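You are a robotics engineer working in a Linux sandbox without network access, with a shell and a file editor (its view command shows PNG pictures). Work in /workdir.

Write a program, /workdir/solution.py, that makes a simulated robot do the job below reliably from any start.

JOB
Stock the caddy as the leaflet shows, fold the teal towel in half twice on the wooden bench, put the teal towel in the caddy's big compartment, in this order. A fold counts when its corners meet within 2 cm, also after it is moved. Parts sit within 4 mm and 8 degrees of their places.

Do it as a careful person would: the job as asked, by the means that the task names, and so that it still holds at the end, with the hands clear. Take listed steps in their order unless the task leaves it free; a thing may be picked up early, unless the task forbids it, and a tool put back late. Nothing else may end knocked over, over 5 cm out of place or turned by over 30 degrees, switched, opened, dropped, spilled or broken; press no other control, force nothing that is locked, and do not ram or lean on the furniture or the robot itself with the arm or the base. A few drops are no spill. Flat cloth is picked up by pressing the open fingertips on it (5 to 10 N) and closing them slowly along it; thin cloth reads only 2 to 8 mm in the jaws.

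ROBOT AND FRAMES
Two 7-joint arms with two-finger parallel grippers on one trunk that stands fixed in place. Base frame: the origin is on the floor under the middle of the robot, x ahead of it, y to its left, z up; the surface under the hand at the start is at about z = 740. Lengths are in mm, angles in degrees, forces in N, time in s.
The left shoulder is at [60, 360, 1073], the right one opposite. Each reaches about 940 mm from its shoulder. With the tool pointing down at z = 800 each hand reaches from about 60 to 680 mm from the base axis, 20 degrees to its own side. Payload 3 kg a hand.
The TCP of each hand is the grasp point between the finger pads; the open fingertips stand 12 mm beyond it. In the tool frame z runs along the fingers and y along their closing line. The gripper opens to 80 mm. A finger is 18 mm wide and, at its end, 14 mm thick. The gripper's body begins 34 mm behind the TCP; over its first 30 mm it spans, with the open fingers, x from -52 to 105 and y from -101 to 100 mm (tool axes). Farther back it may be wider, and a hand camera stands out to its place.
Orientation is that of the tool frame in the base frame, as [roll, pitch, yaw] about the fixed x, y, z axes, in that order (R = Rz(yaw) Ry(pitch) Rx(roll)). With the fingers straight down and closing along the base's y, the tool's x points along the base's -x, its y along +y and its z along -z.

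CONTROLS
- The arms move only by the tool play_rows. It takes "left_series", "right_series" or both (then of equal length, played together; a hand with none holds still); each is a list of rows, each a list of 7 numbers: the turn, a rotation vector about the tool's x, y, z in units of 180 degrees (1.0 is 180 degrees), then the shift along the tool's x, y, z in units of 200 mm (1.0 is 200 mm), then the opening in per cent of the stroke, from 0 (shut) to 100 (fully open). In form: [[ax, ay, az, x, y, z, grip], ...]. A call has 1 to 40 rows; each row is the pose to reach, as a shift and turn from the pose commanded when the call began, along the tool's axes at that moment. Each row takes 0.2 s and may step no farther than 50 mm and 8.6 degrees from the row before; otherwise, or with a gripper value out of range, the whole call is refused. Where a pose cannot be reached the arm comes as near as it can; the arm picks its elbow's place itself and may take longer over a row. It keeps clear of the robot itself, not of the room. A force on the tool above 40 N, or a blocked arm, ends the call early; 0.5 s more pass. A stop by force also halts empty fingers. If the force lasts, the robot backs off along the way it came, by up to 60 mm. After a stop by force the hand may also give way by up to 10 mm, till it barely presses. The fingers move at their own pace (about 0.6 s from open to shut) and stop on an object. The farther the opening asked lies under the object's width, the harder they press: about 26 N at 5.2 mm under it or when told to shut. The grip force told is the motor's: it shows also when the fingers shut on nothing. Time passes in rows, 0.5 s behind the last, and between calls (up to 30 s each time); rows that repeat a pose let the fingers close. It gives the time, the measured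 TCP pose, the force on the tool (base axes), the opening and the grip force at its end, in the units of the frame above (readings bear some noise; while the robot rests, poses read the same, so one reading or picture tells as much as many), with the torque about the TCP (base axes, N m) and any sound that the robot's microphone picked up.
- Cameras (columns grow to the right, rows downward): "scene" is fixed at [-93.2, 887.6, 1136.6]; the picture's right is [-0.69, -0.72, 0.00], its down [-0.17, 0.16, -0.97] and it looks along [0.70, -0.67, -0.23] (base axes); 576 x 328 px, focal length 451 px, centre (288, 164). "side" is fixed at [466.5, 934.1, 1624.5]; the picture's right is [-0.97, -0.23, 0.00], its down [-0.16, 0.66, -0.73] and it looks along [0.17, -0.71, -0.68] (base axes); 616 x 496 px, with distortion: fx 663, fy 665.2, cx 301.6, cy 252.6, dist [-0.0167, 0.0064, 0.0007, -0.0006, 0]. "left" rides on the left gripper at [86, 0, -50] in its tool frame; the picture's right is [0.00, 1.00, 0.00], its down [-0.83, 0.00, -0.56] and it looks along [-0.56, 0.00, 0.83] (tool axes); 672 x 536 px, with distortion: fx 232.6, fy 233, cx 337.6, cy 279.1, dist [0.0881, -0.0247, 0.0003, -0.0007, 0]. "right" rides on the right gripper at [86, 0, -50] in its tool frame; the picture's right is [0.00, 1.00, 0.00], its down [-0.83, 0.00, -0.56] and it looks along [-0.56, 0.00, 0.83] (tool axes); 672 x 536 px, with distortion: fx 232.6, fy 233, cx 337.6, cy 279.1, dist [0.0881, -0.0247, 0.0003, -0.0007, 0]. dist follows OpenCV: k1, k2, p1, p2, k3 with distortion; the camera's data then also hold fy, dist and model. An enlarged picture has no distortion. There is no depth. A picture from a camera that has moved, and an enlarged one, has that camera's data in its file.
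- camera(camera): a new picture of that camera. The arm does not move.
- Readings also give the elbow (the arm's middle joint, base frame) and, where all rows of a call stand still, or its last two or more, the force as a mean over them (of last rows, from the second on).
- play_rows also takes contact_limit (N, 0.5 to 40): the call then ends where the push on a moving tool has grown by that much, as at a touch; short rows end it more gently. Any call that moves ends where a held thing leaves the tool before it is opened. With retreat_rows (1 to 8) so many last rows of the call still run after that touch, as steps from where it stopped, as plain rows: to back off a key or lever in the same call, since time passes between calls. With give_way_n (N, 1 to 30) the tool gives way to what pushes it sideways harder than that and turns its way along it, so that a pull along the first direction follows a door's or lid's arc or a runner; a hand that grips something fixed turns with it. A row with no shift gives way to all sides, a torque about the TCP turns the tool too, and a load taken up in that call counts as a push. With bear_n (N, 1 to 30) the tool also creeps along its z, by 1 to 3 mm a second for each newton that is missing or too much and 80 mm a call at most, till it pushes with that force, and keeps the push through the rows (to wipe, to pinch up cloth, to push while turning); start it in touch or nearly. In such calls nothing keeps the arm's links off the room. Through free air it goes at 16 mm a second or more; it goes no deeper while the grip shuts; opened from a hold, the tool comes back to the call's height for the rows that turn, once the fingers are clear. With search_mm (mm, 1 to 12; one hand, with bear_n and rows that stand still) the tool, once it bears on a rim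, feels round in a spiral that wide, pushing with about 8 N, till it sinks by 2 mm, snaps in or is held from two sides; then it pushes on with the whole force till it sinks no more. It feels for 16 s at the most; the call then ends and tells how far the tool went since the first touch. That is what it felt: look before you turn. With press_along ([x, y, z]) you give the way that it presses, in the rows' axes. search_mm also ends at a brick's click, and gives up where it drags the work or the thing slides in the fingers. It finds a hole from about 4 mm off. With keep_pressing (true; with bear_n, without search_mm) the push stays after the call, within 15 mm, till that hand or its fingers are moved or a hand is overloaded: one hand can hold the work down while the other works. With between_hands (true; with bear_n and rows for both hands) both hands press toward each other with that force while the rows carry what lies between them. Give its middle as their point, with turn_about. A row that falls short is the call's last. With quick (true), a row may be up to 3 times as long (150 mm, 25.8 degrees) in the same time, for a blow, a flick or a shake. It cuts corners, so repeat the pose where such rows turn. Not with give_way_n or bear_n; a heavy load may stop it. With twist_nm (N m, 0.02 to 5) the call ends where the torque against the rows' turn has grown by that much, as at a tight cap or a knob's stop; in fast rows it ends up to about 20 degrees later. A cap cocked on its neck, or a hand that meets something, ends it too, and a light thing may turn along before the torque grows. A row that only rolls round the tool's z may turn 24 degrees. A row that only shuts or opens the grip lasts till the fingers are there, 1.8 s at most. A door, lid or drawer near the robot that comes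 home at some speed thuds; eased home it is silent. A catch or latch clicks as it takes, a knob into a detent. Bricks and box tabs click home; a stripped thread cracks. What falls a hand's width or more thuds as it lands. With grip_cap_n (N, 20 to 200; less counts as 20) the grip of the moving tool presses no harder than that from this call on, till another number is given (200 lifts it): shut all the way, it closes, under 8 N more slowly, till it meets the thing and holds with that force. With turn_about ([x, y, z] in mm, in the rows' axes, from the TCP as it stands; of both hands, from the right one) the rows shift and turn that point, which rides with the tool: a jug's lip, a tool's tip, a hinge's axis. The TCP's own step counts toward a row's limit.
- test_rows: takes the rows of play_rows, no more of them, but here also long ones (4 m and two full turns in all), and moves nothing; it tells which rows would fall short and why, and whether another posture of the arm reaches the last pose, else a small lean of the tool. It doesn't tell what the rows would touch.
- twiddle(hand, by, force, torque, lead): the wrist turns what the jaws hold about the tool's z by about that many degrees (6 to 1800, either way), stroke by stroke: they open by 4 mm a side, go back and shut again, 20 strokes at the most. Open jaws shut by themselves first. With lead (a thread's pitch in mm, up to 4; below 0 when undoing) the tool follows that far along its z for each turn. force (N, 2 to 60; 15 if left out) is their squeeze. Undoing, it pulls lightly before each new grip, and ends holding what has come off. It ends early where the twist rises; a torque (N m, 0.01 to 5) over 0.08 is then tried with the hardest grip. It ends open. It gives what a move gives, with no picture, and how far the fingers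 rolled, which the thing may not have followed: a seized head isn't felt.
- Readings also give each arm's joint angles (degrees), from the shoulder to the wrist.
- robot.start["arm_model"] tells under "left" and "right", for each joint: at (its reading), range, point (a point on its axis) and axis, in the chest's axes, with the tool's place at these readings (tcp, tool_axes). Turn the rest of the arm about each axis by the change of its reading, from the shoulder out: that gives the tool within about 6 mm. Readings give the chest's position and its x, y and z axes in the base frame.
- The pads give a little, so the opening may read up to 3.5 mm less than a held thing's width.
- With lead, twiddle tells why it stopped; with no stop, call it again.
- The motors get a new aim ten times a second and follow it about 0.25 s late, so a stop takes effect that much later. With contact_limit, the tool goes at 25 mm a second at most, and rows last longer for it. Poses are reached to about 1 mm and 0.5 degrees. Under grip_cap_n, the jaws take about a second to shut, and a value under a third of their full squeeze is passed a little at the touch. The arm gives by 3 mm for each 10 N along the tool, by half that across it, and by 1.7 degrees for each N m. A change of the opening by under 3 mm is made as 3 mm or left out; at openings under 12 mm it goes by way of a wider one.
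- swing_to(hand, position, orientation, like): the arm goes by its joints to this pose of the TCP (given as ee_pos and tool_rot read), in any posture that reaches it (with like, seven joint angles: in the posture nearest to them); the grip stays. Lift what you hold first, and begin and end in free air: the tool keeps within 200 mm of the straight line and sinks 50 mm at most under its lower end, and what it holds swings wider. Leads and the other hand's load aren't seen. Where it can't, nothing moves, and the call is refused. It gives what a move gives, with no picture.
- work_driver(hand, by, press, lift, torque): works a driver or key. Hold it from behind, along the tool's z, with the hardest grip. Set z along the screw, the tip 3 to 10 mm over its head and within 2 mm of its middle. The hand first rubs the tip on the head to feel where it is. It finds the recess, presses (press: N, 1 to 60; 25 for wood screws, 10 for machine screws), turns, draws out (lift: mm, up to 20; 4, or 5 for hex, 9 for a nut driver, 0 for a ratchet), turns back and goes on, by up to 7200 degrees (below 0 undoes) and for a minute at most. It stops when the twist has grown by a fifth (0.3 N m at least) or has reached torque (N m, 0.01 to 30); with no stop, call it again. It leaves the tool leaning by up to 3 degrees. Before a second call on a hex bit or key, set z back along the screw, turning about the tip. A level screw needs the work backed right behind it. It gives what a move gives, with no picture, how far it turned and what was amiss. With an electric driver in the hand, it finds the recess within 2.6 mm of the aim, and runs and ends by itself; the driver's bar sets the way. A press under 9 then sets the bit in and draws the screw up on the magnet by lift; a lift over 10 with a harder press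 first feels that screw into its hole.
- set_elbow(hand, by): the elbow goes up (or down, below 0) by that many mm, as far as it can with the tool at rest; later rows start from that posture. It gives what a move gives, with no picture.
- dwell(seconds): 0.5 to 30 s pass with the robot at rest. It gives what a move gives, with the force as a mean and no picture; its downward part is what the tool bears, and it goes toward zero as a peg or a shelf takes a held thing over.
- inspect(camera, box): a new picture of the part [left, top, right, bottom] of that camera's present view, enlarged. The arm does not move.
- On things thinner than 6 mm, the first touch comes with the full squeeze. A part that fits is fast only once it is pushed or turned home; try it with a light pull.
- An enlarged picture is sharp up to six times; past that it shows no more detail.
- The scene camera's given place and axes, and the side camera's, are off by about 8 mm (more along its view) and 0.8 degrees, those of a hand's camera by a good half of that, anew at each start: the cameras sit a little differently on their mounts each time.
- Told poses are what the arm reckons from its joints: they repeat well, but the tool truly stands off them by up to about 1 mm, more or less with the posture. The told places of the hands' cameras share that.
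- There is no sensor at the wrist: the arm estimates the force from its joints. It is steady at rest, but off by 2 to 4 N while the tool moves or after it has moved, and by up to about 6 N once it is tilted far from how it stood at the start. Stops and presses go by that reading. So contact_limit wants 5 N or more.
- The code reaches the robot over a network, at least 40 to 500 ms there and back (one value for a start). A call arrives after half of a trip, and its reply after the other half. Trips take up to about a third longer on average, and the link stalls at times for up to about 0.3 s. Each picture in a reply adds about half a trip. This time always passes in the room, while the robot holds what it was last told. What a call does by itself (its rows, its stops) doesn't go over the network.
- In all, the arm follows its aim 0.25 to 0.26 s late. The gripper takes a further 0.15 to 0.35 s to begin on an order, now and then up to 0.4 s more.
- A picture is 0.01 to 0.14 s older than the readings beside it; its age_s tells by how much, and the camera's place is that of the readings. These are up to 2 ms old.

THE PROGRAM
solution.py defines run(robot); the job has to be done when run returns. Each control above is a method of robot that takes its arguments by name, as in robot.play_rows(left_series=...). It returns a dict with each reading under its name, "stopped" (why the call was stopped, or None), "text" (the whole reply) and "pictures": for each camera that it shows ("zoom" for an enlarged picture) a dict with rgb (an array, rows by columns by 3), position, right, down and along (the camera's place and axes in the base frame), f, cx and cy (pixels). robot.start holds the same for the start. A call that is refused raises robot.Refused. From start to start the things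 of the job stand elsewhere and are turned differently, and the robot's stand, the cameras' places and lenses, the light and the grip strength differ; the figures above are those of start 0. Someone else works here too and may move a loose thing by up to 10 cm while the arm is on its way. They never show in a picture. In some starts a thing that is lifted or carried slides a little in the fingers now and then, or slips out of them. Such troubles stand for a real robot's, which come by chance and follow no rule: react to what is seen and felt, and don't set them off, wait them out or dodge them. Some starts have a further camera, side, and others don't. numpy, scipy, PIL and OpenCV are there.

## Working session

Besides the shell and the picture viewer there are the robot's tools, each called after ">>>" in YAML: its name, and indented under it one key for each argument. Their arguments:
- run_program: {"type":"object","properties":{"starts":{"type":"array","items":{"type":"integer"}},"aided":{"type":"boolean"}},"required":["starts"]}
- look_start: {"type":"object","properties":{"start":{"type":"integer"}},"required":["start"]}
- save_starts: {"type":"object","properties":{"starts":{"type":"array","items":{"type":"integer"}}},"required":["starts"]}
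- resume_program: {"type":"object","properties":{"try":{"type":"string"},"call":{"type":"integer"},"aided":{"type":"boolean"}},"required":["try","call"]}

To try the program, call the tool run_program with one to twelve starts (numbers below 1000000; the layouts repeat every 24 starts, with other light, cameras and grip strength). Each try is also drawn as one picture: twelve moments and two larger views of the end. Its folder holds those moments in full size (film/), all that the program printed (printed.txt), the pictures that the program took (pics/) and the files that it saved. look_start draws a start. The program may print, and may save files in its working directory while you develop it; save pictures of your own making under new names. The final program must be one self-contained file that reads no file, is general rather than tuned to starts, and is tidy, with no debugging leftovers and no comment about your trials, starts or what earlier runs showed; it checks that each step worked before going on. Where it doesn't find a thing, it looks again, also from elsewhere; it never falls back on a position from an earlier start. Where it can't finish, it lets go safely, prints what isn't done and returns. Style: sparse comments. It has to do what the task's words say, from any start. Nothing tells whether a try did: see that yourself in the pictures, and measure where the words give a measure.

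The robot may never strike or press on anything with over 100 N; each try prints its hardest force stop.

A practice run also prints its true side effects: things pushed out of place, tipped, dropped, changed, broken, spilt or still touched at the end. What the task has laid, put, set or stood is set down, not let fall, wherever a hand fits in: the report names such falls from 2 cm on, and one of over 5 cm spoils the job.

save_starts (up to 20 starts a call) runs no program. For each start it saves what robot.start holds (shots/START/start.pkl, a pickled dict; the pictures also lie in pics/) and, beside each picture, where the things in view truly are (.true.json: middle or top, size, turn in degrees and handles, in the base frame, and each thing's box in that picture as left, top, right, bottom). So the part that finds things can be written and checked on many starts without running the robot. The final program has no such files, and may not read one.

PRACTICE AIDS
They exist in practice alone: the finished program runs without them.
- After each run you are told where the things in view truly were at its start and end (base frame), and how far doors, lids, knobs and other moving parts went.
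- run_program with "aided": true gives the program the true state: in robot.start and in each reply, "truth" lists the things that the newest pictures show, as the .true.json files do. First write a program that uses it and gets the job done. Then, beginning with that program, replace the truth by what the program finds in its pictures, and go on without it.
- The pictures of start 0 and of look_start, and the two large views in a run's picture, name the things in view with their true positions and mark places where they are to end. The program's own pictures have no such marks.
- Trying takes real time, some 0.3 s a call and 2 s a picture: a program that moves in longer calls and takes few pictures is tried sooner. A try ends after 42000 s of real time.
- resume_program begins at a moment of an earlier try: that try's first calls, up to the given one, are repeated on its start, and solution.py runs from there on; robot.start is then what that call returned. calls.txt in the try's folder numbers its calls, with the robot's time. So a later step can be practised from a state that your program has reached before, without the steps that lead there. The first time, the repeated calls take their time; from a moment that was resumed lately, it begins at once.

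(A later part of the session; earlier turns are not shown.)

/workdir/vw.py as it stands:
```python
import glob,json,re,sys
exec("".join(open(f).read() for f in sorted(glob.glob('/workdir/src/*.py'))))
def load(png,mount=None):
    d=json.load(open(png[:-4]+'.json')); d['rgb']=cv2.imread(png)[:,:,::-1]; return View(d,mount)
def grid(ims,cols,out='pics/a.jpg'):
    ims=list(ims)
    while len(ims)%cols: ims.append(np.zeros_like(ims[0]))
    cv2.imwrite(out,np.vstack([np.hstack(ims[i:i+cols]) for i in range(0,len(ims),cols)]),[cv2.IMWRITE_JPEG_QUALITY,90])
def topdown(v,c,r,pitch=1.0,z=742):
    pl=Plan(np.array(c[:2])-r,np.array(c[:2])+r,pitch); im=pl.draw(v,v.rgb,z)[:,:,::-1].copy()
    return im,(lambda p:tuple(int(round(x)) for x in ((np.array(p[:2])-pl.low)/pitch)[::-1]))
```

```bash
cd /workdir && cat src/d_find.py
```

```text
# ---------------------------------------------------------------- fitting shapes to pictures

# hue from, hue to, saturation from, saturation to
COLOURS = dict(red=(-10, 9, 125, 255), orange=(14, 33, 130, 255), yellow=(41, 66, 105, 255),
               green=(110, 150, 70, 255), blue=(200, 240, 70, 255), purple=(256, 310, 42, 160),
               pink=(-45, 9, 20, 118))
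TONES = dict(red=(1, 0, 0), orange=(1, 0.3, 0), yellow=(1, 1, 0), green=(0, 1, 0), blue=(-0.2, 0.3, 1),
             purple=(0.7, 0.3, 1), pink=(1, 0.7, 0.8))


def showing(view, colour):
    hue, saturation, value = cv2.split(cv2.cvtColor(cv2.GaussianBlur(view.rgb, (0, 0), 0.7), cv2.COLOR_RGB2HSV_FULL))
    first, last, pale, deep = COLOURS[colour]
    fits = (hue * (360 / 256) - first) % 360 <= last - first
    glare = (colour == "pink") & (value > 215) & (saturation < 36)
    return np.maximum(fits & (saturation >= pale) & (saturation <= deep) & (value > 45), 0.5 * glare).astype(np.float32)


def arc(middle, radius, a=(1, 0, 0), b=(0, 1, 0), half=180.0):
    t = np.radians(np.linspace(-half, half, 6 + int(radius * half / 80)))
    return middle + radius * (np.outer(np.cos(t), a) + np.outer(np.sin(t), b))


def stroke(a, b, step):
    return np.linspace(a, b, 2 + int(dist(a, b) / step))


def shift(way, step, count):
    return np.r_[np.multiply(way, step), 0, 0, 0], count


def swivel(axis, step, count):
    return np.r_[0, 0, 0, np.multiply(axis, step)], count


def marks(edges):
    """An edge is a line and the change of colour toward its left, or None where any change will do."""
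    points = np.vstack([line for line, _ in edges])
    ahead = np.vstack([np.gradient(line, axis=0) for line, _ in edges])
    tones = np.vstack([np.tile(np.zeros(3) if tone is None else unit(tone), (len(line), 1)) for line, tone in edges])
    return points, ahead, tones, np.ones(len(points))


class Sight:
    """The marks of some edges that a view shows."""

    def __init__(self, view, edges):
        seen = view.shows(edges[0])
        self.view, (self.points, ahead, self.tones, self.weights) = view, [column[seen] for column in edges]
        along = view.project(self.points + 0.1 * ahead) - view.project(self.points)
        self.along = (along / np.maximum(np.linalg.norm(along, axis=1, keepdims=True), 1e-9)).astype(np.float32)

    def scores(self, pivot, tries, blur):
        turns = Rotation.from_rotvec(tries[:, 3:], degrees=True).as_matrix()
        q = self.view.project((self.points - pivot) @ turns.transpose(0, 2, 1) + (pivot + tries[:, :3])[:, None])
        du, dv = (cv2.remap(s, q.astype(np.float32), None, cv2.INTER_LINEAR) for s in self.view.slopes(blur))
        change = du * self.along[:, 1:] - dv * self.along[:, :1]
        size = np.where(self.tones.any(1), (change * self.tones.astype(np.float32)).sum(2), np.linalg.norm(change, axis=2))
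        return np.sqrt(np.maximum(size, 0)) @ self.weights

    def clarity(self, pivot, best):
        astray = [np.r_[self.view.axes[:, :2] @ toward(angle) * 7, 0, 0, 0] for angle in range(0, 360, 30)]
        fit, *others = self.scores(pivot, best + np.array([np.zeros(6), *astray]), 0.6)
        return float(fit / max(np.median(others), 1e-6))


def seek(sights, pivot, moves, possible=None):
    """Tries so many steps of each move either way and lays the sights' marks on their pictures' edges.

    Returns the pivot's new place, the turn about it, and how clearly the edges stand out there."""
    sights = [sight for sight in sights if len(sight.points) >= 12]
    if not sights:
        return pivot, np.eye(3), 0.0
    steps, counts = np.array([m[0] for m in moves]), [m[1] for m in moves]
    pixels_per_step = np.linalg.norm(steps[0, :3]) * sights[0].view.f[0] / dist(pivot, sights[0].view.eye)
    best = np.zeros(6)
    for scale in (1, 0.45, 0.2, 0.08):
        grid = np.stack(np.meshgrid(*[np.arange(-n, n + 1) for n in counts]), -1).reshape(-1, len(moves))
        tries = best + scale * grid @ steps
        tries = tries if possible is None else tries[possible(tries)]
        scores = sum(sight.scores(pivot, tries, max(0.6, 0.4 * scale * pixels_per_step)) for sight in sights)
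        best, counts = tries[scores.argmax()], [2] * len(moves)
    clarity = float(np.mean([sight.clarity(pivot, best) for sight in sights]))
    return pivot + best[:3], Rotation.from_rotvec(best[3:], degrees=True).as_matrix(), clarity


# ---------------------------------------------------------------- the bench

def bench_corner(view, warmth):
    """The near right corner of the bench top, whose red is at least so much above its blue; or None."""
    red, _, blue = cv2.split(cv2.GaussianBlur(view.rgb.astype(np.float32), (0, 0), 1.5))
    wood = ((red > 80) & (red - blue > warmth * (red + blue))).astype(np.float32)
    plan = Plan((300, -900), (900, -100), 3.0)
    line = plan.outline(plan.draw(view, wood, BENCH_Z) > 0.5)
    if line is None or cv2.contourArea(line.astype(np.float32)) < 30000:
        return None
    corner = at(np.percentile(line, 5, axis=0), BENCH_Z)
    edges = [(stroke(corner + (0, 5, 0), corner + (0, 330, 0), 5)[::-1], (1, 0.7, 0.3)),
             (stroke(corner + (5, 0, 0), corner + (330, 0, 0), 5), (1, 0.7, 0.3))]
    corner, _, clarity = seek([Sight(view, marks(edges))], corner, [shift((1, 0, 0), 2, 8), shift((0, 1, 0), 2, 8)])
    return corner[:2] if clarity > 1.5 else None


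# ---------------------------------------------------------------- the caddy

# along the caddy, across it, height of the top, inner and outer radius
SOCKETS = dict(red=(-45, 107, 785, 7.1, 11.5), yellow=(0, 107, 785, 7.1, 11.5), green=(45, 107, 785, 7.1, 11.5),
               blue=(-108, 107, 785, 19, 23), orange=(108, 107, 785, 19, 23),
               purple=(108, 20, 762, 22, 26), pink=(108, -76, 762, 22, 26))
WALLS = [((-143.7, -133.6), (143.7, -133.6)), ((143.7, -133.6), (143.7, 133.6)), ((143.7, 133.6), (-143.7, 133.6)),
         ((-143.7, 133.6), (-143.7, -133.6)), ((-143.7, 77.8), (143.7, 77.8)), ((73.6, -133.6), (73.6, 77.8))]
FLOOR_Z, WALL_Z, FUNNEL = 744.0, 774.0, 2.0


class Caddy:
    def __init__(self, xy, yaw):
        self.xy, self.yaw = np.array(xy[:2], float), float(yaw)

    def point(self, along, across, z):
        return at(self.xy + along * toward(self.yaw) + across * toward(self.yaw + 90), z)

    def socket(self, colour):
        return self.point(*SOCKETS[colour][:3])

    def compartment(self):
        return self.point(-35, -28, FLOOR_Z)[:2]

    def mouth(self, colour):
        inner, outer = SOCKETS[colour][3:]
        return [(arc(self.socket(colour) - FUNNEL * UP, inner)[::-1], TONES[colour]),
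                (arc(self.socket(colour), outer), TONES[colour])]

    def walls(self, aside=0.0):
        return [stroke(*[self.point(*(end + aside * leftward(unit(np.subtract(b, a)))), WALL_Z) for end in (a, b)], 11)
                for a, b in WALLS]

    def fitted(self, view, step=1.5, count=4):
        edges = [edge for colour in SOCKETS for edge in self.mouth(colour)]
        edges += [(line, (-1, -1, -1)) for line in self.walls(1.25)]
        edges += [(line, None if i < 4 else (1, 1, 1)) for i, line in enumerate(self.walls(-1.25))]
        moves = [shift((1, 0, 0), step, count), shift((0, 1, 0), step, count), swivel(UP, step / 2.2, count)]
        middle, turn, clarity = seek([Sight(view, marks(edges))], self.point(0, 0, WALL_Z), moves)
        return Caddy(middle, self.yaw + heading(turn[:, 0])), clarity

    def aim(self, view, colour, taken):
        """A socket's mouth as a near view shows it, from its own rim and those of its free neighbours."""
        near = [c for c in SOCKETS if c not in taken and dist(self.socket(c), self.socket(colour)) < 100]
        edges = [edge for c in near + [colour] for edge in self.mouth(c)]
        moves = [shift(way, 0.8, 3) for way in np.eye(3)] + [swivel(UP, 0.4, 2)]
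        middle, _, clarity = seek([Sight(view, marks(edges))], self.socket(colour), moves)
        return middle, clarity


def spot_caddy(view):
    """Where the sockets' colours make the caddy's pattern, or None."""
    plan = Plan((350, -550), (1200, 700), 3.0)
    signs = {}
    for colour, (_, _, z, _, radius) in SOCKETS.items():
        share = cv2.GaussianBlur(plan.draw(view, showing(view, colour), z - 4), (0, 0), radius / 4)
        signs[colour] = np.sqrt(np.maximum(share, 0))
    best = 0, None
    for yaw in range(0, 360, 3):
        offsets = {c: np.round(Caddy((0, 0), yaw).socket(c)[:2] / plan.pitch).astype(int) for c in SOCKETS}
        votes = sum(np.roll(signs[c], -offsets[c], (0, 1)) for c in SOCKETS)
        peak = np.unravel_index(votes.argmax(), votes.shape)
        if votes[peak] > best[0]:
            best = votes[peak], Caddy(plan.xy[peak], yaw)
    note("caddy votes", best[0])
    return best[1].fitted(view, 2.5, 6)[0] if best[0] > 3 else None


def socket_marks(view, caddy, step):
    rough = caddy.fitted(view, step, 5)[0]
    moves = [shift((1, 0, 0), step / 2, 5), shift((0, 1, 0), step / 2, 5)]
    fits = {c: seek([Sight(view, marks(rough.mouth(c)))], rough.socket(c), moves) for c in SOCKETS if view.shows(rough.socket(c), 25)}
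    return [(view, colour, view.project(middle)) for colour, (middle, _, clarity) in fits.items() if clarity > 1.5]


def find_mount(views, caddy):
    """The camera's mounting error that makes all views agree on the sockets, and their usual miss in pixels."""
    usual = np.array([5, 5, 5, 0.5, 0.5, 0.5])

    def misses(x):
        for view in views:
            view.remount(x[:6] * usual)
        guess = Caddy(x[6:8], x[8])
        return np.concatenate([view.project(guess.socket(colour)) - uv for view, colour, uv in found] + [0.2 * x[:6]])

    x = np.r_[np.zeros(6), caddy.xy, caddy.yaw]
    for step in (2.5, 1.0):
        found = [mark for view in views for mark in socket_marks(view, Caddy(x[6:8], x[8]), step)]
        if len(found) < 4 * len(views):
            return np.zeros(6), caddy, np.inf
        for scale in (3.0, 0.4):
            x = least_squares(misses, x, loss="cauchy", f_scale=scale).x
        miss = float(np.percentile(np.abs(misses(x)), 85))
    note("marks", len(found))
    return x[:6] * usual, Caddy(x[6:8], x[8]), miss


# ---------------------------------------------------------------- brushes, bottles and jars

@dataclass
class Kind:
    """A round part; heights count along its axis from the end that goes into the socket."""
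    name: str
    profile: list   # height, radius
    sides: list     # radius, from, to
    rims: list      # radius, height, facing up (1) or down (-1), brighter above (1) or below (-1)
    painted: list   # radius, from, to
    bands: list     # radius, from, to, shade
    held_at: float
    width: float
    opening: float


OWN, WHITE, BLACK = range(3)
BRUSH = Kind("brush", [(0, 4.7), (2, 6.25), (102, 6.25), (103, 7.5), (108, 8.3)],
             [(6.25, 4, 101), (8.3, 107, 121), (10.5, 135, 148), (5, 154, 154)],
             [(4.7, 0, -1, 0), (6.25, 102, 0, -1), (8.5, 121, 0, 1)], [(6.25, 4, 98)],
             [(8, 106, 118, BLACK)], 79, 12.5, 24)
BOTTLE = Kind("bottle", [(0, 16), (2, 17.8), (83, 17.8), (94, 11), (106, 11), (107, 7.5), (122, 7.5)],
              [(17.8, 2, 83), (11, 95, 106), (7.5, 107, 122)],
              [(17.8, 0, -1, 0), (17.8, 80, 0, 0), (11, 93, 0, 0), (11, 106, 1, 0), (7.5, 122, 1, 0)],
              [(17.8, 34, 44), (16, 85, 88)], [(17.8, 5, 30, OWN), (11, 97, 104, WHITE), (7.5, 110, 119, WHITE)], 102, 22, 38)
JAR = Kind("jar", [(0, 19.5), (2, 20.7), (36, 20.7), (37, 22), (48, 22)],
           [(20.7, 2, 35), (22, 37, 48)], [(20.7, 0, -1, 0), (22, 36, 0, 0), (22, 48, 1, 0)],
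           [(22, 38, 46)], [(20.7, 17, 32, WHITE)], 43, 44, 56)
KINDS = dict(red=BRUSH, yellow=BRUSH, green=BRUSH, blue=BOTTLE, orange=BOTTLE, purple=JAR, pink=JAR)


class Part:
    def __init__(self, colour, foot, axis=UP):
        self.colour, self.kind = colour, KINDS[colour]
        self.foot, self.axis = np.array(foot, float), unit(axis)
        self.upright = self.axis[2] > 0.99

    def point(self, height):
        return self.foot + height * self.axis

    def lowest(self):
        heights, radii = np.array(self.kind.profile).T
        return float((self.foot[2] + heights * self.axis[2] - radii * np.hypot(*self.axis[:2])).min())

    def lines(self, eye):
        off = eye - self.foot
        level = off @ self.axis
        a = unit(off - level * self.axis)
        b = np.cross(self.axis, a)
        half = lambda radius: np.arccos(min(radius / max(off @ a, 1e-6), 1))
        lines = [arc(self.point(h), r, a, b, 180 if facing * (level - h) > 0 else np.degrees(half(r)) + 1)
                 for r, h, facing, _ in self.kind.rims]
        for r, low, high in self.kind.sides:
            if high > low and off @ a > 1.3 * r:
                for side in (1, -1):
                    out = r * (a * np.cos(half(r)) + side * b * np.sin(half(r)))
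                    lines.append(stroke(self.point(low) + out, self.point(high) + out, 3))
        return lines

    def fitted(self, views, moves, height=None):
        pivot = self.point(height or self.kind.held_at)
        tones = [sign * (np.array(TONES[self.colour]) + 0.3) if sign else None for *_, sign in self.kind.rims]
        sights = [Sight(view, marks(list(zip_longest(self.lines(view.eye), tones)))) for view in views]
        middle, turn, clarity = seek(sights, pivot, moves)
        return self.carried(To(pivot, np.eye(3)), To(middle, turn)), clarity

    def settled(self, view, step=1.5, count=5):
        """Fitted as something that rests on a level surface."""
        moves = [shift((1, 0, 0), step, count), shift((0, 1, 0), step, count)]
        return self.fitted([view], moves + [swivel(UP, step, 4)] * (not self.upright))

    def carried(self, start, end):
        turn = end.R @ start.R.T
        return Part(self.colour, end.p + turn @ (self.foot - start.p), turn @ self.axis)

    def surface(self, eye, bands):
        """Points on these bands that face the eye, and points just beside them; both told from the foot."""
        b = unit(np.cross(self.axis, self.foot - eye))
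        a = np.cross(self.axis, b)
        spots = [(h, r) for r, low, high in bands for h in np.linspace(low, high, 2 + int(high - low) // 9)]
        inner = [h * self.axis + r * (k * b + np.sqrt(1 - k * k) * a) for h, r in spots for k in (-0.7, 0, 0.7)]
        outer = [h * self.axis + (r + 5) * k * b for h, r in spots for k in (-1, 1)]
        if bands is JAR.painted and unit(eye - self.foot) @ self.axis > 0.3:
            inner, outer = np.vstack([inner, arc(48 * self.axis, 16, a, b)[::6]]), arc(48 * self.axis, 28, -a, b, 100)
        return np.array(inner), np.array(outer)

    def paint(self, view, mask, feet):
        """For each of these places of the foot, how well the part's colour fills its shape and stops beside it."""
        inner, outer = (view.sample(mask, feet[:, None] + points) for points in self.surface(view.eye, self.kind.painted))
        return inner.mean(1) - (outer > 0.6).mean(1)

    def resemblance(self, view, shades, feet):
        """The same, with the part's white and black bands."""
        bands = [view.sample(shades[shade], feet[:, None] + self.surface(view.eye, [band])[0]).mean(1) for *band, shade in self.kind.bands]
        return self.paint(view, shades[OWN], feet) + 0.5 * np.mean(bands, axis=0)

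    def likeness(self, view):
        return float(self.paint(view, showing(view, self.colour), self.foot[None])[0])

    def cloud(self):
        a, b = square_to(self.axis)
        widest = lambda height: max(r for r, _, high in self.kind.sides if high >= height)
        return np.vstack([arc(self.point(h), widest(h) if self.upright else r, a, b)[::3]
                          for r, low, high in self.kind.sides for h in np.arange(high, max(low, 25) - 1, -14)])


class Held:
    """A part in the jaws, with the edges that it showed when they closed; all in the tool's axes."""

    def __init__(self, part, view, pose, width):
        self.camera, self.width = view.seen_from(pose), width
        view, part = self.bare(view, pose), part.carried(pose, TOOL)
        centred = Part(part.colour, part.foot * (1, 0, 1), part.axis * (1, 0, 1))
        self.part = centred.fitted([view], [shift((0, 1, 0), 0.5, 2)])[0]
        self.edges = self.imprint(view)

    def bare(self, view, pose):
        view = view.seen_from(pose)
        for box in finger_boxes(self.width):
            view.cover(box[:3] + CUBE * (box[3:] + 1))
        return view

    def imprint(self, view):
        part = self.part
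        heights, radii = np.array(part.kind.profile).T
        du, dv = view.slopes(1.2)
        strongest = (du * du + dv * dv).argmax(2)[..., None]
        slope = np.concatenate([np.take_along_axis(s, strongest, 2) for s in (du, dv)], 2)
        v, u = np.nonzero(cv2.Canny(*cv2.split((slope * 64).astype(np.int16)), 130, 260, L2gradient=True))
        rays = view.rays(np.column_stack([u, v]))
        ahead = np.abs(rays[:, 1]) < 0.45
        u, v = u[ahead], v[ahead]
        along = view.eye + rays[ahead, None] * np.arange(40, 190, 0.5)[:, None]
        h = (along - part.foot) @ part.axis
        gap = np.linalg.norm(along - part.foot - h[..., None] * part.axis, axis=2) - np.interp(h, heights, radii)
        gap = np.maximum(gap, np.maximum(-h, h - heights[-1]))
        keep = np.flatnonzero(gap.min(1) < 1.8)
        keep = keep[::len(keep) // 700 + 1]
        u, v, gap = u[keep], v[keep], gap[keep]
        normal = slope[v, u] / np.linalg.norm(slope[v, u], axis=1, keepdims=True)
        tones = du[v, u] * normal[:, :1] + dv[v, u] * normal[:, 1:]
        tones *= ((gap.min(1) < -1.8) / np.linalg.norm(tones, axis=1))[:, None]
        lengthwise = np.abs(normal[:, 0]) > 0.7
        weights = (np.where(lengthwise, lengthwise.sum(), (~lengthwise).sum()) / max(len(u), 1)) ** -0.6
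        return along[keep, np.maximum(gap, 0).argmin(1)], normal[:, ::-1] * (-1, 1) @ view.axes[:, :2].T, tones, weights

    def follow(self, view, sunk=-99.0):
        """The part as it sits now, in the base frame: it may have slid or swung between the pads."""
        R = view.axes @ self.camera.axes.T
        pose = To(view.eye - R @ self.camera.eye, R)
        view = self.bare(view, pose)
        edges = [column[(self.edges[0] - self.part.foot) @ self.part.axis > sunk + 5] for column in self.edges]
        if len(edges[0]) < 12:
            return self.part.carried(TOOL, pose)
        pivot = edges[0].mean(0)
        sight = unit((pivot - view.eye) * (1, 0, 1))
        moves = [shift(np.cross(sight, (0, 1, 0)), 1.2, 22), shift(sight, 2.5, 7), swivel((0, 1, 0), 2.5, 8), shift((0, 1, 0), 0.5, 0)]

        def between_pads(tries):
            turns = Rotation.from_rotvec(tries[:, 3:], degrees=True)
            feet = turns.apply(self.part.foot - pivot) + pivot + tries[:, :3]
            return np.linalg.norm(np.cross(feet, turns.apply(self.part.axis)), axis=1) < max(13, off_middle + 1)

        off_middle = np.linalg.norm(np.cross(self.part.foot, self.part.axis))
        middle, turn, clarity = seek([Sight(view, edges)], pivot, moves, between_pads)
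        part = self.part.carried(To(pivot, np.eye(3)), To(middle, turn))
        note("follow", part.foot - self.part.foot, "swing", np.degrees(np.cross(self.part.axis, part.axis)[1]), "clar", clarity * 10)
        dump(held=self.part.carried(TOOL, pose), fine=part.carried(TOOL, pose), view=view, now=pose, edges=self.edges)
        if dist(part.foot, self.part.foot) < 2 and part.axis @ self.part.axis > 0.999:
            part = self.part
        elif sunk < 0:
            points, ahead, tones, weights = self.edges
            self.part, self.edges = part, ((points - pivot) @ turn.T + middle, ahead @ turn.T, tones, weights)
        return part.carried(TOOL, pose)


def shades_in(view, colour, caddy):
    """Where a view shows a part's own colour, white and black. On the part's socket, its colour says little."""
    own, socket = showing(view, colour), np.zeros_like(view.clear)
    rings = np.vstack([arc(at(caddy.socket(colour), z), SOCKETS[colour][4] + 2) for z in (FLOOR_Z, SOCKETS[colour][2])])
    if view.shows(rings, -150).all():
        cv2.fillConvexPoly(socket, cv2.convexHull(view.project(rings).astype(np.int32)), 1)
    _, saturation, value = cv2.split(cv2.cvtColor(view.rgb, cv2.COLOR_RGB2HSV))
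    white, black = (saturation < 45) & (value > 130), np.clip((130.0 - value) / 60, 0, 1.5) * (saturation < 110)
    own[(value < 130) & (saturation < 45)] = 0
    return own * (1 - np.float32(0.6) * socket), white.astype(np.float32), black.astype(np.float32)


def spot_part(view, colour, caddy, plan):
    """The likeliest place of a loose part in this view, and how well it fits: a brush lying, the others standing."""
    kind, shades = KINDS[colour], shades_in(view, colour, caddy)
    radius, low, high = kind.painted[-1]
    axes, z = ([at(toward(a), 0) for a in range(0, 360, 10)], BENCH_Z + 18) if kind is BRUSH else ([UP], FLOOR_Z - (kind is BOTTLE))
    coloured = plan.draw(view, shades[OWN], z + axes[0][2] * (low + high) / 2) > 0.7
    spots = plan.xy[ndimage.distance_transform_edt(~coloured) * plan.pitch < 0.8 * radius]
    spots = spots[np.linalg.norm(spots - caddy.socket(colour)[:2], axis=1) > 30]
    spots = spots[::len(spots) * len(axes) // 60000 + 1]
    guesses = []
    for axis, tile in product(axes, np.unique(spots // 200, axis=0)):
        feet = np.insert(spots[(spots // 200 == tile).all(1)], 2, z, axis=1) - axis * (1, 1, 0) * (low + high) / 2
        scores = Part(colour, np.median(feet, 0), axis).resemblance(view, shades, feet)
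        for _ in range(1 if kind is BRUSH else 2):
            best = scores.argmax()
            guesses.append((scores[best], Part(colour, feet[best], axis)))
            scores[np.linalg.norm(feet - feet[best], axis=1) < 12] = -1
    fits = [part.settled(view, 2.0) for _, part in sorted(guesses, key=lambda g: -g[0])[:4]]
    fits = [(clarity + float(part.resemblance(view, shades, part.foot[None])[0]), part) for part, clarity in fits]
    score, part = max(fits, key=lambda f: f[0], default=(0, None))
    note("spotted", colour, score * 10)
    return score, part


def square_to(axis):
    a = unit(np.cross(axis, (0.6, 0.8, 0.01)))
    return a, np.cross(axis, a)


def guesses_at(colour, cells):
    """Ways for a part to stand, lean or lie with its coloured band at these points: each an axis and places of the foot."""
    kind = KINDS[colour]
    radius, low, high = kind.painted[0]
    slopes = range(-90, 91, 15) if kind is JAR else (-30, -20, -10, 0, 10, 20, 30, 45, 60, 75, 90)
    for slope in np.radians(slopes):
        for angle in np.linspace(0, 360, int(np.cos(slope) * (24 if kind is JAR else 40)) + 1, endpoint=False):
            axis = at(toward(angle) * np.cos(slope), np.sin(slope))
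            feet = cells - (low + high) / 2 * axis
            lowest = feet[:, 2] + Part(colour, np.zeros(3), axis).lowest()
            rests = (lowest > BENCH_Z - 8) & (lowest < (FLOOR_Z + 8 if abs(axis[2]) > 0.95 else WALL_Z + 14))
            if rests.any():
                yield axis, feet[rests]


def locate(views, colour, caddy, near):
    """How a part stands, leans or lies that these views show near a place, and how well it fits there."""
    kind, shades = KINDS[colour], [shades_in(view, colour, caddy) for view in views]
    plan = Plan(near - 250, near + 250, 4.0)
    cells = np.stack([np.dstack([plan.xy, np.full(plan.xy.shape[:2], z)]) for z in range(746, 850, 4)]).reshape(-1, len(plan.xy), 3)
    votes = sum(view.sample(s[OWN], cells) ** 2 for view, s in zip(views, shades))
    cells, votes = cells[votes > 1.1], votes[votes > 1.1]
    cells = cells[np.argsort(-votes)[:max(400, (votes > 2.5).sum())]]
    cells = cells[::len(cells) // 400 + 1]

    def likeness(part, feet):
        return np.mean([part.resemblance(view, s, feet) for view, s in zip(views, shades)], axis=0)

    def likeliest(axis, feet):
        scores = likeness(Part(colour, np.median(feet, 0), axis), feet)
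        return scores.max(), Part(colour, feet[scores.argmax()], axis)

    def rated(part, clarity):
        return clarity + float(likeness(part, part.foot[None])[0]) - abs(part.lowest() - FLOOR_Z) / 200, part

    def refined(part, shifts, swivels):
        across = square_to(part.axis)
        moves = [shift(way, 2.0, shifts) for way in (*across, 1.5 * part.axis)] + [swivel(way, 4.0, swivels) for way in across]
        part, clarity = part.fitted(views, [move for move in moves if move[1]], np.mean(kind.painted[0][1:]))
        return rated(part, clarity)

    tried = []
    for _, part in sorted((likeliest(*guess) for guess in guesses_at(colour, cells)), key=lambda g: -g[0]):
        if len(tried) < 7 and all(part.axis @ other.axis < 0.9 or dist(part.foot, other.foot) > 25 for other in tried):
            tried.append(part)
    fits = sorted((refined(refined(part, 3, 0)[1], 0, 4) for part in tried), key=lambda f: -f[0])
    fits = [refined(part, 2, 2) for _, part in fits[:3]]
    standing = [(Part(colour, at(caddy.socket(colour), FLOOR_Z)), 0.7)]
    cells = cells[np.linalg.norm(cells[:, :2] - caddy.socket(colour)[:2], axis=1) > 40]
    if len(cells) and kind is not BRUSH:
        standing.append((likeliest(UP, cells * (1, 1, 0) + (FLOOR_Z - 1) * UP)[1], 2.0))
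    for part, step in standing:
        part, clarity = part.fitted(views, [shift(way, step, 4) for way in np.eye(3)[:2]])
        fits.append(rated(part, clarity + 0.2))
    for score, part in fits: note("  guess", part.foot, part.axis * 10, score * 10)
    return max(fits, key=lambda f: f[0])
```

```bash
cd /workdir && cat src/c_outline.py dev.py q19.py q22.py tb.sh q20.py t_g.py hem_pics.py
```

```text
# ---------------------------------------------------------------- the towel's outline

SIDE, SPREAD = 291.5, 295.0


def resample(line, step=2.0):
    closed = np.vstack([line, line[:1]])
    closed = ndimage.gaussian_filter1d(closed[:-1].astype(float), 1.5, axis=0, mode="wrap")
    closed = np.vstack([closed, closed[:1]])
    s = np.r_[0, np.cumsum(np.linalg.norm(np.diff(closed, axis=0), axis=1))]
    t = np.arange(0, s[-1], step)
    return np.column_stack([np.interp(t, s, closed[:, 0]), np.interp(t, s, closed[:, 1])])


def fit_line(points):
    middle = points.mean(0)
    way = np.linalg.svd(points - middle, full_matrices=False)[2][0]
    way = way if way @ (points[-1] - points[0]) > 0 else -way
    return middle, way, float(np.abs((points - middle) @ leftward(way)).max())


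def crossing(p, u, q, v):
    return p + u * ((q - p) @ leftward(v)) / (u @ leftward(v))


class Outline:
    """The towel's outline on the bench, counterclockwise, a point every 2 mm."""

    def __init__(self, line):
        self.points = resample(line)
        self.area = float(cv2.contourArea(self.points.astype(np.float32)))
        m = cv2.moments(self.points.astype(np.float32))
        self.middle = np.array([m["m10"], m["m01"]]) / max(m["m00"], 1e-6)

    def run(self, index, start, end):
        """The points from `start` to `end` mm along the outline, counted from a point."""
        steps = np.arange(start // 2, end // 2, 1 if end > start else -1).astype(int)
        return self.points[(index + steps) % len(self.points)]

    def depth(self, p):
        return cv2.pointPolygonTest(self.points.astype(np.float32), (float(p[0]), float(p[1])), True)

    def straight(self, index, side):
        """How far an edge runs on from a corner without a kink."""
        length = 40
        while length < 320:
            if fit_line(self.run(index, side * 6, side * (length + 10)))[2] > 3 + 0.035 * length:
                break
            if fit_line(self.run(index, side * (length - 30), side * (length + 10)))[2] > 3.5:
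                break
            length += 6
        return length

    def corners(self):
        """Sharp corners between straight edges, the likeliest true corner first."""
        p = self.points
        ahead, behind = np.roll(p, -9, 0) - p, p - np.roll(p, 9, 0)
        bend = np.degrees(np.arctan2(behind[:, 0] * ahead[:, 1] - behind[:, 1] * ahead[:, 0], (ahead * behind).sum(1)))
        found = []
        for i in np.flatnonzero((bend > 50) & (bend == ndimage.maximum_filter1d(bend, 17, mode="wrap"))):
            (pa, ua, ra), (pb, ub, rb) = fit_line(self.run(i, 6, 36)), fit_line(self.run(i, -6, -36))
            angle = np.degrees(np.arccos(np.clip(ua @ ub, -1, 1)))
            if not 35 < angle < 135:
                continue
            tip = crossing(pa, ua, pb, ub)
            edges = {side: self.straight(i, side) for side in (1, -1)}
            doubt = abs(angle - 85) / 15 + dist(tip, p[i]) / 3 + (ra + rb) / 2
            score = (min(max(edges.values()), 120) + min(min(edges.values()), 120)) / 50 - doubt
            found.append(dict(index=i, tip=tip, inward=unit(ua + ub), angle=angle, edges=edges, score=score))
        return sorted(found, key=lambda c: -c["score"])

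    def corner_near(self, xy, within=25):
        tips = [c["tip"] for c in self.corners() if dist(c["tip"], xy) < within]
        return min(tips, key=lambda tip: dist(tip, xy), default=None)


class Square:
    """The spread towel's shape, laid on as much of an outline as it fits."""

    def __init__(self, outline, bench):
        points = outline.points[(outline.points > bench + 6).all(1)]

        def gaps(x):
            return np.abs((points - x[:2]) @ about("z", x[2])[:2, :2]).max(1) - SPREAD / 2

        def guesses(angle):
            axes = about("z", angle)[:2, :2]
            middles = np.array([(points @ axes).min(0) + SPREAD / 2, (points @ axes).max(0) - SPREAD / 2])
            return [np.r_[axes @ (u, v), angle] for u in middles[:, 0] for v in middles[:, 1]]

        def support(x):
            gap = gaps(x)
            return np.exp(-(gap / 4) ** 2).sum() - (gap > 8).sum()

        x = max((x for angle in range(-45, 45) for x in guesses(angle)), key=support)
        x = least_squares(gaps, x, loss="cauchy", f_scale=2).x
        self.middle, self.yaw = x[:2], x[2]
        grid = np.mgrid[-1:1:29j, -1:1:29j].reshape(2, -1).T * (SPREAD / 2 - 5) @ about("z", self.yaw)[:2, :2].T + self.middle
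        grid = grid[(grid > bench + 6).all(1)]
        self.bare = grid[[outline.depth(p) < 0 for p in grid]]
        self.filled = 1 - len(self.bare) / max(len(grid), 1)

    def toward(self, angle, far):
        return self.middle + far * toward(self.yaw + angle)


class Box:
    """The rectangle round a folded towel; its size counts along the axes nearest to x and y."""

    def __init__(self, outline):
        self.yaw = wrap(4 * cv2.minAreaRect(outline.points.astype(np.float32))[2]) / 4
        axes = about("z", self.yaw)[:2, :2]
        low, high = np.percentile(outline.points @ axes, (3, 97), axis=0)
        self.middle, self.size = axes @ (low + high) / 2, high - low
        self.filled = outline.area / self.size.prod()

    def point(self, ahead, left):
        return self.middle + about("z", self.yaw)[:2, :2] @ (self.size * (ahead, left) / 2)

    def folds(self):
        """How many neat folds give this shape; 0 for any other shape."""
        if self.filled < 0.88 or not 136 < self.size[0] < 168:
            return 0
        return 1 if 278 < self.size[1] < 312 else 2 if 136 < self.size[1] < 170 else 0


def towel_outline(view, plan):
    mask = plan.draw(view, tealness(view.rgb), BENCH_Z + 2) > 0.4
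    line = plan.outline(cv2.morphologyEx(mask.astype(np.uint8), cv2.MORPH_OPEN, np.ones((3, 3), np.uint8)))
    if line is None or cv2.contourArea(line.astype(np.float32)) < 4000:
        return None
    outline = Outline(line)
    inner = ndimage.binary_erosion(ndimage.binary_closing(mask, iterations=4), iterations=7).astype(np.float32)
    light = np.log(plan.draw(view, view.rgb[..., :2].sum(2, np.float32), BENCH_Z + 2) + 10) * inner
    fine, broad = (cv2.GaussianBlur(light, (0, 0), r) / (cv2.GaussianBlur(inner, (0, 0), r) + 1e-6) for r in (3, 11))
    outline.creases = plan.xy[::10, ::10][((np.abs(fine - broad) > 0.04) & (inner > 0))[::10, ::10]]
    return outline


# ---------------------------------------------------------------- DEV ONLY
import time as _time
_LOG = open("log.txt", "w")
def _fmt(w):
    if isinstance(w, (np.ndarray, list, tuple)):
        try:
            a = np.array(w, float)
            return str(np.round(a, 1 if np.abs(a).max() < 100 else 0).tolist()).replace(".0,", ",").replace(".0]", "]").replace(" ", "")
        except Exception:
            return str(w)
    return "%.1f" % w if isinstance(w, (float, np.floating)) else str(w)
class Spy:
    me = None; origin = np.zeros(3)
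    def __init__(s, robot):
        s._r = robot; s.start = robot.start; s.Refused = robot.Refused; s.n = 0; s.t = robot.start.get("t", 0)
        s.truth = {t["name"]: t for t in robot.start.get("truth", [])}; Spy.me = s
    def __getattr__(s, k):
        f = getattr(s._r, k)
        def call(**kw):
            r = f(**kw); s.n += 1; s.t = r.get("t", s.t)
            if k in ("camera", "inspect"):
                for t in r.get("truth", []):
                    s.truth[t["name"]] = t
                    if t["name"] == "teal towel" and DEV_TOWEL:
                        note("  TRUTH", kw["camera"], np.array(t["own_corners"]) - Spy.origin, "top", t["top_z"], "open", str(t["lies_open"]))
            return r
        return call
DEV_TOWEL = True
def note(*words):
    s = Spy.me
    print("%3d %5.1f" % (s.n, s.t) if s else "", *map(_fmt, words), file=_LOG, flush=True)

def dump(**kw):
    if not Spy.me.truth: return
    import pickle
    s = Spy.me; t = s.truth.get(kw["held"].colour + " " + kw["held"].kind.name); c = {"brush": 77, "bottle": 61, "jar": 24}[kw["held"].kind.name]; note("  TRUE tilt", t["tilt"], "err prior", (kw["held"].point(c) - t["centre"]) @ kw["now"].R, "fit", (kw["fine"].point(c) - t["centre"]) @ kw["now"].R, np.degrees(np.arccos(kw["fine"].axis[2])))
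    out = {k: ([vars(x) for x in v] if isinstance(v, list) else {a: b for a, b in vars(v).items() if a != "kind"} if hasattr(v, "__dict__") else v) for k, v in kw.items()}
    pickle.dump((out, t), open("jaws%03d.pkl" % s.n, "wb"))
_run = run
def run(robot):
    global DEV_TOWEL
    DEV_TOWEL = False
    robot = Spy(robot)
    _fs = fold_and_stow
    def fs(h, room):
        global DEV_TOWEL
        DEV_TOWEL = True; Spy.origin = np.r_[room.corner, 0]; note("STOCKING DONE"); _fs(h, room)
    globals()["fold_and_stow"] = fs
    _run(robot)
    if "teal towel" in robot.truth:
        cs = np.array(robot.truth["teal towel"]["own_corners"])
        note("GAPS", sorted(round(dist(cs[i], cs[j])) for i in range(4) for j in range(i)))
_hover, _locate = hover, locate
DOOMED = set()
def truth_of(colour):
    t = Spy.me.truth.get(colour + " " + KINDS[colour].name)
    return (t["centre"], t["tilt"]) if t else (None, None)
def hover(hands, room, hand, part, goal, height, shunned=()):
    if part.colour not in DOOMED: return _hover(hands, room, hand, part, goal, height, shunned)
    DOOMED.discard(part.colour); go = hands.go
    def dropping(h, *path, **kw):
        hands.go = go
        steps = hands.steps({h: list(path)}, 36, 7.5)[h]
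        k = min(int(len(steps) * RNG.uniform(0.15, 1.3)), len(steps) - 1)
        for w in steps[max(k - 2, 0):]: w.grip = part.kind.opening
        go(h, *steps[:k + 1], To(), To(), To(), step=50, turn=8.5); hands.robot.dwell(seconds=1.0)
        go(h, To(hands.p(h) + 40 * UP)); hands.set_grip(h, 0)
        note("DROP", part.colour, k, "of", len(steps))
        return "dropped"
    hands.go = dropping
    r = _hover(hands, room, hand, part, goal, height, shunned); hands.go = go
    return r
def locate(views, colour, caddy, near):
    global note
    n = note; note = lambda *a: None
    score, part = _locate(views, colour, caddy, near); note = n
    c, tilt = truth_of(colour)
    note("  TRUE", colour, c, tilt, "err", c and dist(part.point({"brush": 77, "bottle": 61, "jar": 24}[part.kind.name]), c), "tilt", np.degrees(np.arccos(part.axis[2])))
    return score, part
def run(robot):
    global DEV_TOWEL, RNG
    DEV_TOWEL = False
    robot = Spy(robot); hands = Hands(robot)
    room = get_bearings(hands)
    RNG = np.random.default_rng(int(hands.mount[LEFT][0] * 1e6) % 100000)
    DOOMED.update(RNG.choice(list(KINDS), 4, replace=False))
    find_parts(hands, room, KINDS); draw_caddy_near(hands, room)
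    for colour in stocking_order(room.caddy):
        try: seat(hands, room, colour)
        except (Failed, robot.Refused) as e:
            note("FAILED", colour, e); stand_down(hands, room)
        c, tilt = truth_of(colour); note("END", colour, c and np.array(c[:2]) - room.caddy.socket(colour)[:2], tilt)
#!/bin/bash
# towel probe build: src + dev + mounts + tprobe + probe
(cat src/*.py dev.py; python3 mounts.py; cat tprobe.py $1) > solution.py; python3 -m py_compile solution.py
def run(robot):
    h, room = setup(robot)
    try:
        fold_and_stow(h, room); check_towel(h, room); gaps(h)
    except (Failed, robot.Refused) as e:
        note("FAILED", e); print("FAILED", e)
__name__='x'
exec(open('/workdir/hem_pics.py').read())
for run,M,vs,T in list(hems('runs/060_*'))+list(hems('runs/056_*')):
    s=int(run.split('start')[1]); L=open(run+'/log.txt').read()
    c=np.array(eval(re.search(r'(\[\[.*\]\])',T[0]).group(1)),float)
    b=truth(s%24)['wooden bench']; out=[]
    # corner offset: from the start truth
    for h,f,P in vs[:2]:
        v=load(f,M[h]); w=v.seen_from(P)
        zs=np.arange(14,-40,-0.5); pts=np.array([[(0,y,z) for y in np.arange(-6,6.1,.3)] for z in zs])
        t=w.sample(tealness(v.rgb),pts).max(1)
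        on=np.flatnonzero(t>0.35); end=zs[on[-1]] if len(on) else 99
        hi=c[np.argsort(-c[:,2])[:2]]; k=hi[hi[:,1].argmax() if h=='left' else hi[:,1].argmin()]
        tip=(118,838) if '060_' in run else (145,850)
        out.append('%s gauge %5.1f fill %.2f true %5.1f (%d,%d)'%(h[0],end,(t[:on[-1]+1]>0.35).mean() if len(on) else 0,np.hypot(k[0]-tip[0],k[2]-tip[1]),k[0]-tip[0],k[2]-tip[1]))
    sp=re.search(r'(\[\[.*\]\]).*\n.*towel .* (\[\S*\]) True\n.*SPREAD',L); cs=np.array(eval(sp.group(1))); near=cs[np.argsort(cs[:,0])[:2]]; near=near[np.argsort(-near[:,1])]
    after=np.array(eval(re.search(r'FOLD1\n.*(\[\[.*\]\])',L).group(1))); ci=np.argsort(-c[:,2]); err=[]
    for side in (1,-1):
        a=max(ci[:2],key=lambda i:side*c[i,1]); bb=max(ci[2:],key=lambda i:side*c[i,1]); err.append((after[a]-after[bb])[:2].tolist())
    print(s,*out,'over',sp.group(2),near[:,[0,2]].tolist(),'err',err)
exec(open('/workdir/off.py').read())
# pictures taken at the hem look, with the true corners
def hems(pat):
    for run in sorted(glob.glob(pat)):
        L=open(run+'/log.txt').read().splitlines(); idx=[i for i,l in enumerate(L) if ' hem ' in l]
        if not idx: continue
        ms=re.findall(r'mount (\[.*?\])','\n'.join(L)); M=dict(right=np.array(eval(ms[0])),left=np.array(eval(ms[-1])))
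        s=int(run.split('start')[1]); b=truth(s%24)['wooden bench']
        fs=sorted(glob.glob(run+'/pics/*_left.png')+glob.glob(run+'/pics/*_right.png'))
        vs=[]
        for f in fs:
            d=json.load(open(f[:-4]+'.json')); h=f[:-4].split('_')[-1]; P=tcp(load(f))
            if 800<P.p[2]<885 and abs(P.R[2,1])>0.3 and P.R[0,2]>0.25 and P.p[0]>590 and abs(P.R[1,0])>0.7: vs.append((h,f,P))
        yield run,M,vs,[l for l in L[idx[0]-2:idx[0]] if 'TRUTH' in l]
if __name__=='__main__':
    ims=[]
    for run,M,vs,T in hems('runs/060_start1[01][179]'):
        print(run,[(h,f[-14:]) for h,f,P in vs])
        for h,f,P in vs[:2]:
            im=cv2.resize(cv2.imread(f),(448,357)); cv2.putText(im,run[-3:]+h,(3,14),0,0.5,(0,0,255),1); ims.append(im)
    grid(ims[:8],4)
```

```bash
cd /workdir && python3 t_g.py 2>&1 | head -30; cat off.py | head -40; cat gaps.py signed.py
```

```text
101 l gauge -28.0 fill 0.34 true   6.3 (2,-6) r gauge -15.5 fill 1.00 true  21.0 (-9,19) over [22.1,18.4] [[-12, 725], [-17, 731]] err [[17, -2], [-1, 2]]
107 l gauge -16.5 fill 1.00 true  22.8 (-11,20) r gauge -16.5 fill 1.00 true  25.9 (-12,23) over [17.9,19.1] [[-17, 731], [-17, 731]] err [[1, 0], [0, 4]]
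109 l gauge -10.5 fill 1.00 true  22.5 (-12,19) r gauge -25.5 fill 1.00 true  25.1 (-12,22) over [18.1,19.3] [[-18, 735], [-18, 730]] err [[0, -7], [0, -2]]
111 l gauge -15.5 fill 1.00 true  25.5 (-11,23) r gauge -19.0 fill 1.00 true  27.3 (-13,24) over [21.9,20.3] [[-17, 733], [-17, 727]] err [[-2, -2], [-1, 2]]
114 l gauge -18.0 fill 1.00 true  23.7 (-11,21) r gauge -19.5 fill 1.00 true  29.5 (-12,27) over [17.7,19] [[-15, 733], [-17, 729]] err [[-2, 6], [0, 2]]
115 l gauge -29.5 fill 0.73 true  25.1 (-12,22) r gauge -19.0 fill 1.00 true  27.7 (-12,25) over [19.3,21] [[-18, 733], [-18, 726]] err [[-2, -1], [0, 0]]
116 l gauge -11.0 fill 1.00 true  22.4 (-10,20) r gauge -15.0 fill 1.00 true  21.0 (-9,19) over [17.7,17.4] [[-15, 734], [-15, 733]] err [[-1, -4], [-1, 0]]
118 l gauge  -6.0 fill 1.00 true  12.5 (-11,6) r gauge -29.5 fill 0.84 true  23.7 (-11,21) over [21.6,20.5] [[-12, 725], [-16, 729]] err [[5, -4], [-4, -2]]
119 l gauge -20.5 fill 1.00 true  30.4 (-14,27) r gauge -20.0 fill 1.00 true  29.5 (-12,27) over [20.8,21.1] [[-20, 730], [-18, 727]] err [[-4, 4], [-1, 2]]
96 l gauge -16.0 fill 1.00 true  28.2 (-13,25) r gauge -20.5 fill 1.00 true  27.3 (-13,24) over [21.9,20] [[-20, 732], [-19, 728]] err [[-2, -3], [0, 1]]
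99 l gauge -30.0 fill 0.62 true  30.0 (-13,27) r gauge -14.5 fill 1.00 true  25.1 (-12,22) over [24.7,17.1] [[-18, 730], [-13, 730]] err [[-2, -7], [-1, 9]]
49 l gauge -19.0 fill 0.78 true  23.9 (-13,20) r gauge -21.0 fill 1.00 true  26.1 (-14,22) over [19,20.6] [[-19, 734], [-16, 728]] err [[0, -5], [-1, -1]]
52 l gauge  -7.0 fill 0.65 true  14.4 (-8,12) r gauge -16.0 fill 1.00 true  23.3 (-10,21) over [16.5,19.3] [[-15, 731], [-13, 730]] err [[20, 0], [-1, 2]]
54 l gauge -11.0 fill 1.00 true  26.4 (-13,23) r gauge -19.5 fill 1.00 true  24.2 (-12,21) over [23.9,15] [[-20, 734], [-13, 729]] err [[3, 0], [-4, 2]]
55 l gauge -17.0 fill 1.00 true  23.9 (-13,20) r gauge -31.0 fill 0.84 true  28.3 (-15,24) over [17.9,19.3] [[-15, 729], [-17, 730]] err [[-1, 0], [-2, 1]]
56 l gauge -14.5 fill 1.00 true  25.2 (-14,21) r gauge -19.5 fill 1.00 true  25.6 (-13,22) over [20.8,20] [[-18, 733], [-17, 728]] err [[2, -3], [-2, 1]]
57 l gauge -16.0 fill 1.00 true  28.7 (-14,25) r gauge -21.0 fill 1.00 true  25.1 (-12,22) over [20.9,22.7] [[-21, 733], [-17, 729]] err [[-2, -3], [0, 1]]
58 l gauge -20.0 fill 1.00 true  28.7 (-14,25) r gauge -18.5 fill 1.00 true  26.8 (-12,24) over [21.2,17.7] [[-20, 730], [-15, 728]] err [[-1, 5], [-1, 3]]
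60 l gauge -13.0 fill 1.00 true  22.0 (-11,19) r gauge -20.0 fill 1.00 true  28.7 (-14,25) over [19.2,24.7] [[-17, 733], [-19, 725]] err [[0, -7], [3, -2]]
62 l gauge -19.5 fill 1.00 true  27.8 (-14,24) r gauge -15.0 fill 1.00 true  24.2 (-12,21) over [19.1,17.8] [[-17, 729], [-18, 731]] err [[0, 0], [-1, 5]]
exec(open('/workdir/vw.py').read())
from tl import truth
import pickle,os
np.set_printoptions(precision=2,suppress=True,linewidth=170)
def cal(run,hand='left'):
    f=f'runs/{run}/cal_{hand}.pkl'
    if not os.path.exists(f):
        s=int(run.split('start')[1])%24; T=truth(s); c=Caddy(T['grey caddy']['centre'],T['grey caddy']['yaw'])
        fs=sorted(glob.glob(f'runs/{run}/pics/*_{hand}.png'))[2:6]
        m,c,miss=find_mount([load(x) for x in fs],c); pickle.dump((m,c.xy,c.yaw),open(f,'wb'))
    m,xy,yaw=pickle.load(open(f,'rb')); return m,Caddy(xy,yaw)
def tcp(v):
    A=np.array([[0,1,0],[-0.83,0,-0.56],[-0.56,0,0.83]],float).T; A=Rotation.from_matrix(A).as_matrix()
    R=v.told_axes@A.T; return To(v.told_at-R@CAMERA_AT,R)
def edge_off(v,p,n,span=2.5):
    t=np.arange(-span,span+.01,.05); prof=v.sample(cv2.GaussianBlur(v.rgb.astype(np.float32),(0,0),.6),(p+t[:,None]*n)[None])[0]
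    g=ndimage.gaussian_filter1d(np.linalg.norm(np.gradient(prof,axis=0),axis=1),5); return t[g.argmax()]
def zoom(v,c,r,lines=(),size=500):
    Z=size/(2*r); M=np.array([[Z,0,-(c[0]-r)*Z],[0,Z,-(c[1]-r)*Z]]); im=cv2.warpAffine(v.rgb[:,:,::-1].copy(),M,(size,size),flags=cv2.INTER_CUBIC)
    for l in lines:
        for q in (v.project(l)-c+r)*Z:
            if np.abs(q).max()<5000: cv2.circle(im,tuple(np.round(q*8).astype(int)),9,(255,0,255),-1,cv2.LINE_AA,3)
    return im
import re,sys,glob,numpy as np
# corner gaps at each survey after the folds
for f in sys.argv[1:]:
    out=[];stage=0;last=None
    for l in open(f+'/log.txt'):
        if 'FOLD1' in l: stage=1; out.append('|F1')
        if 'FOLD2' in l: stage=2; out.append('|F2')
        if ' stow ' in l: out.append('|S')
        m=re.search(r'TRUTH \w+ (\[\[.*\]\])',l)
        if m and stage:
            c=np.array(eval(m.group(1))); d=sorted(np.linalg.norm(c[i]-c[j]) for i in range(4) for j in range(i))
            s='%d,%d'%(d[0],d[1]) if d[-1]>200 else '%d'%d[-1]
            if s!=last: out.append(s)
            last=s
    print(f.split('start')[1],' '.join(out))
import re,sys,glob,numpy as np
def tr(l):
    m=re.search(r'TRUTH \w+ (\[\[.*\]\])',l); return np.array(eval(m.group(1)),float) if m else None
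for f in sys.argv[1:]:
    L=open(f+'/log.txt').read().splitlines()
    def last(key): 
        i=[k for k,l in enumerate(L) if key in l]; return i[-1] if i else None
    s,f2,st=last('SPREAD'),last('FOLD2'),last(' stow ')
    if st is None: continue
    before=lambda i:next(tr(l) for l in L[i::-1] if tr(l) is not None); after=lambda i:next(tr(l) for l in L[i:] if tr(l) is not None)
    c=before(s); o=np.argsort(c[:,0]); near=sorted(o[:2],key=lambda i:-c[i,1]); far=sorted(o[2:],key=lambda i:-c[i,1])
    order=[far[0],near[0],near[1],far[1]]
    def show(c,ang):
        u=np.array([np.cos(np.radians(ang)),np.sin(np.radians(ang))]); v=np.array([u[1],-u[0]]); d=c[order]-c[order[0]]
        return ' '.join('%3d/%3d'%(x[:2]@u,x[:2]@v) for x in d[1:])+' z%2d'%np.ptp(c[:,2])
    w=L[st].split(); hand=w[3]; 
    cad=[l for l in L if ' stow ' in l][-1]
    import json,pickle
    sys.path.insert(0,'.'); from tl import truth
    yaw=truth(int(f.split('start')[1])%24)['grey caddy']['yaw']; rel=float(w[7])
    end=before(len(L)-1)
    held=[l for l in L[st:] if ' held ' in l][-1].split()[3]
    print('%4s'%f.split('start')[1],'F2',show(after(f2),90),'| pre',show(before(st),0 if hand=='left' else 90),'|',hand[0],'t%3s'%w[4],'side%5d'%rel,'z',w[6].split(',')[-1][:-1],held,'| end',show(end,yaw+rel))
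```

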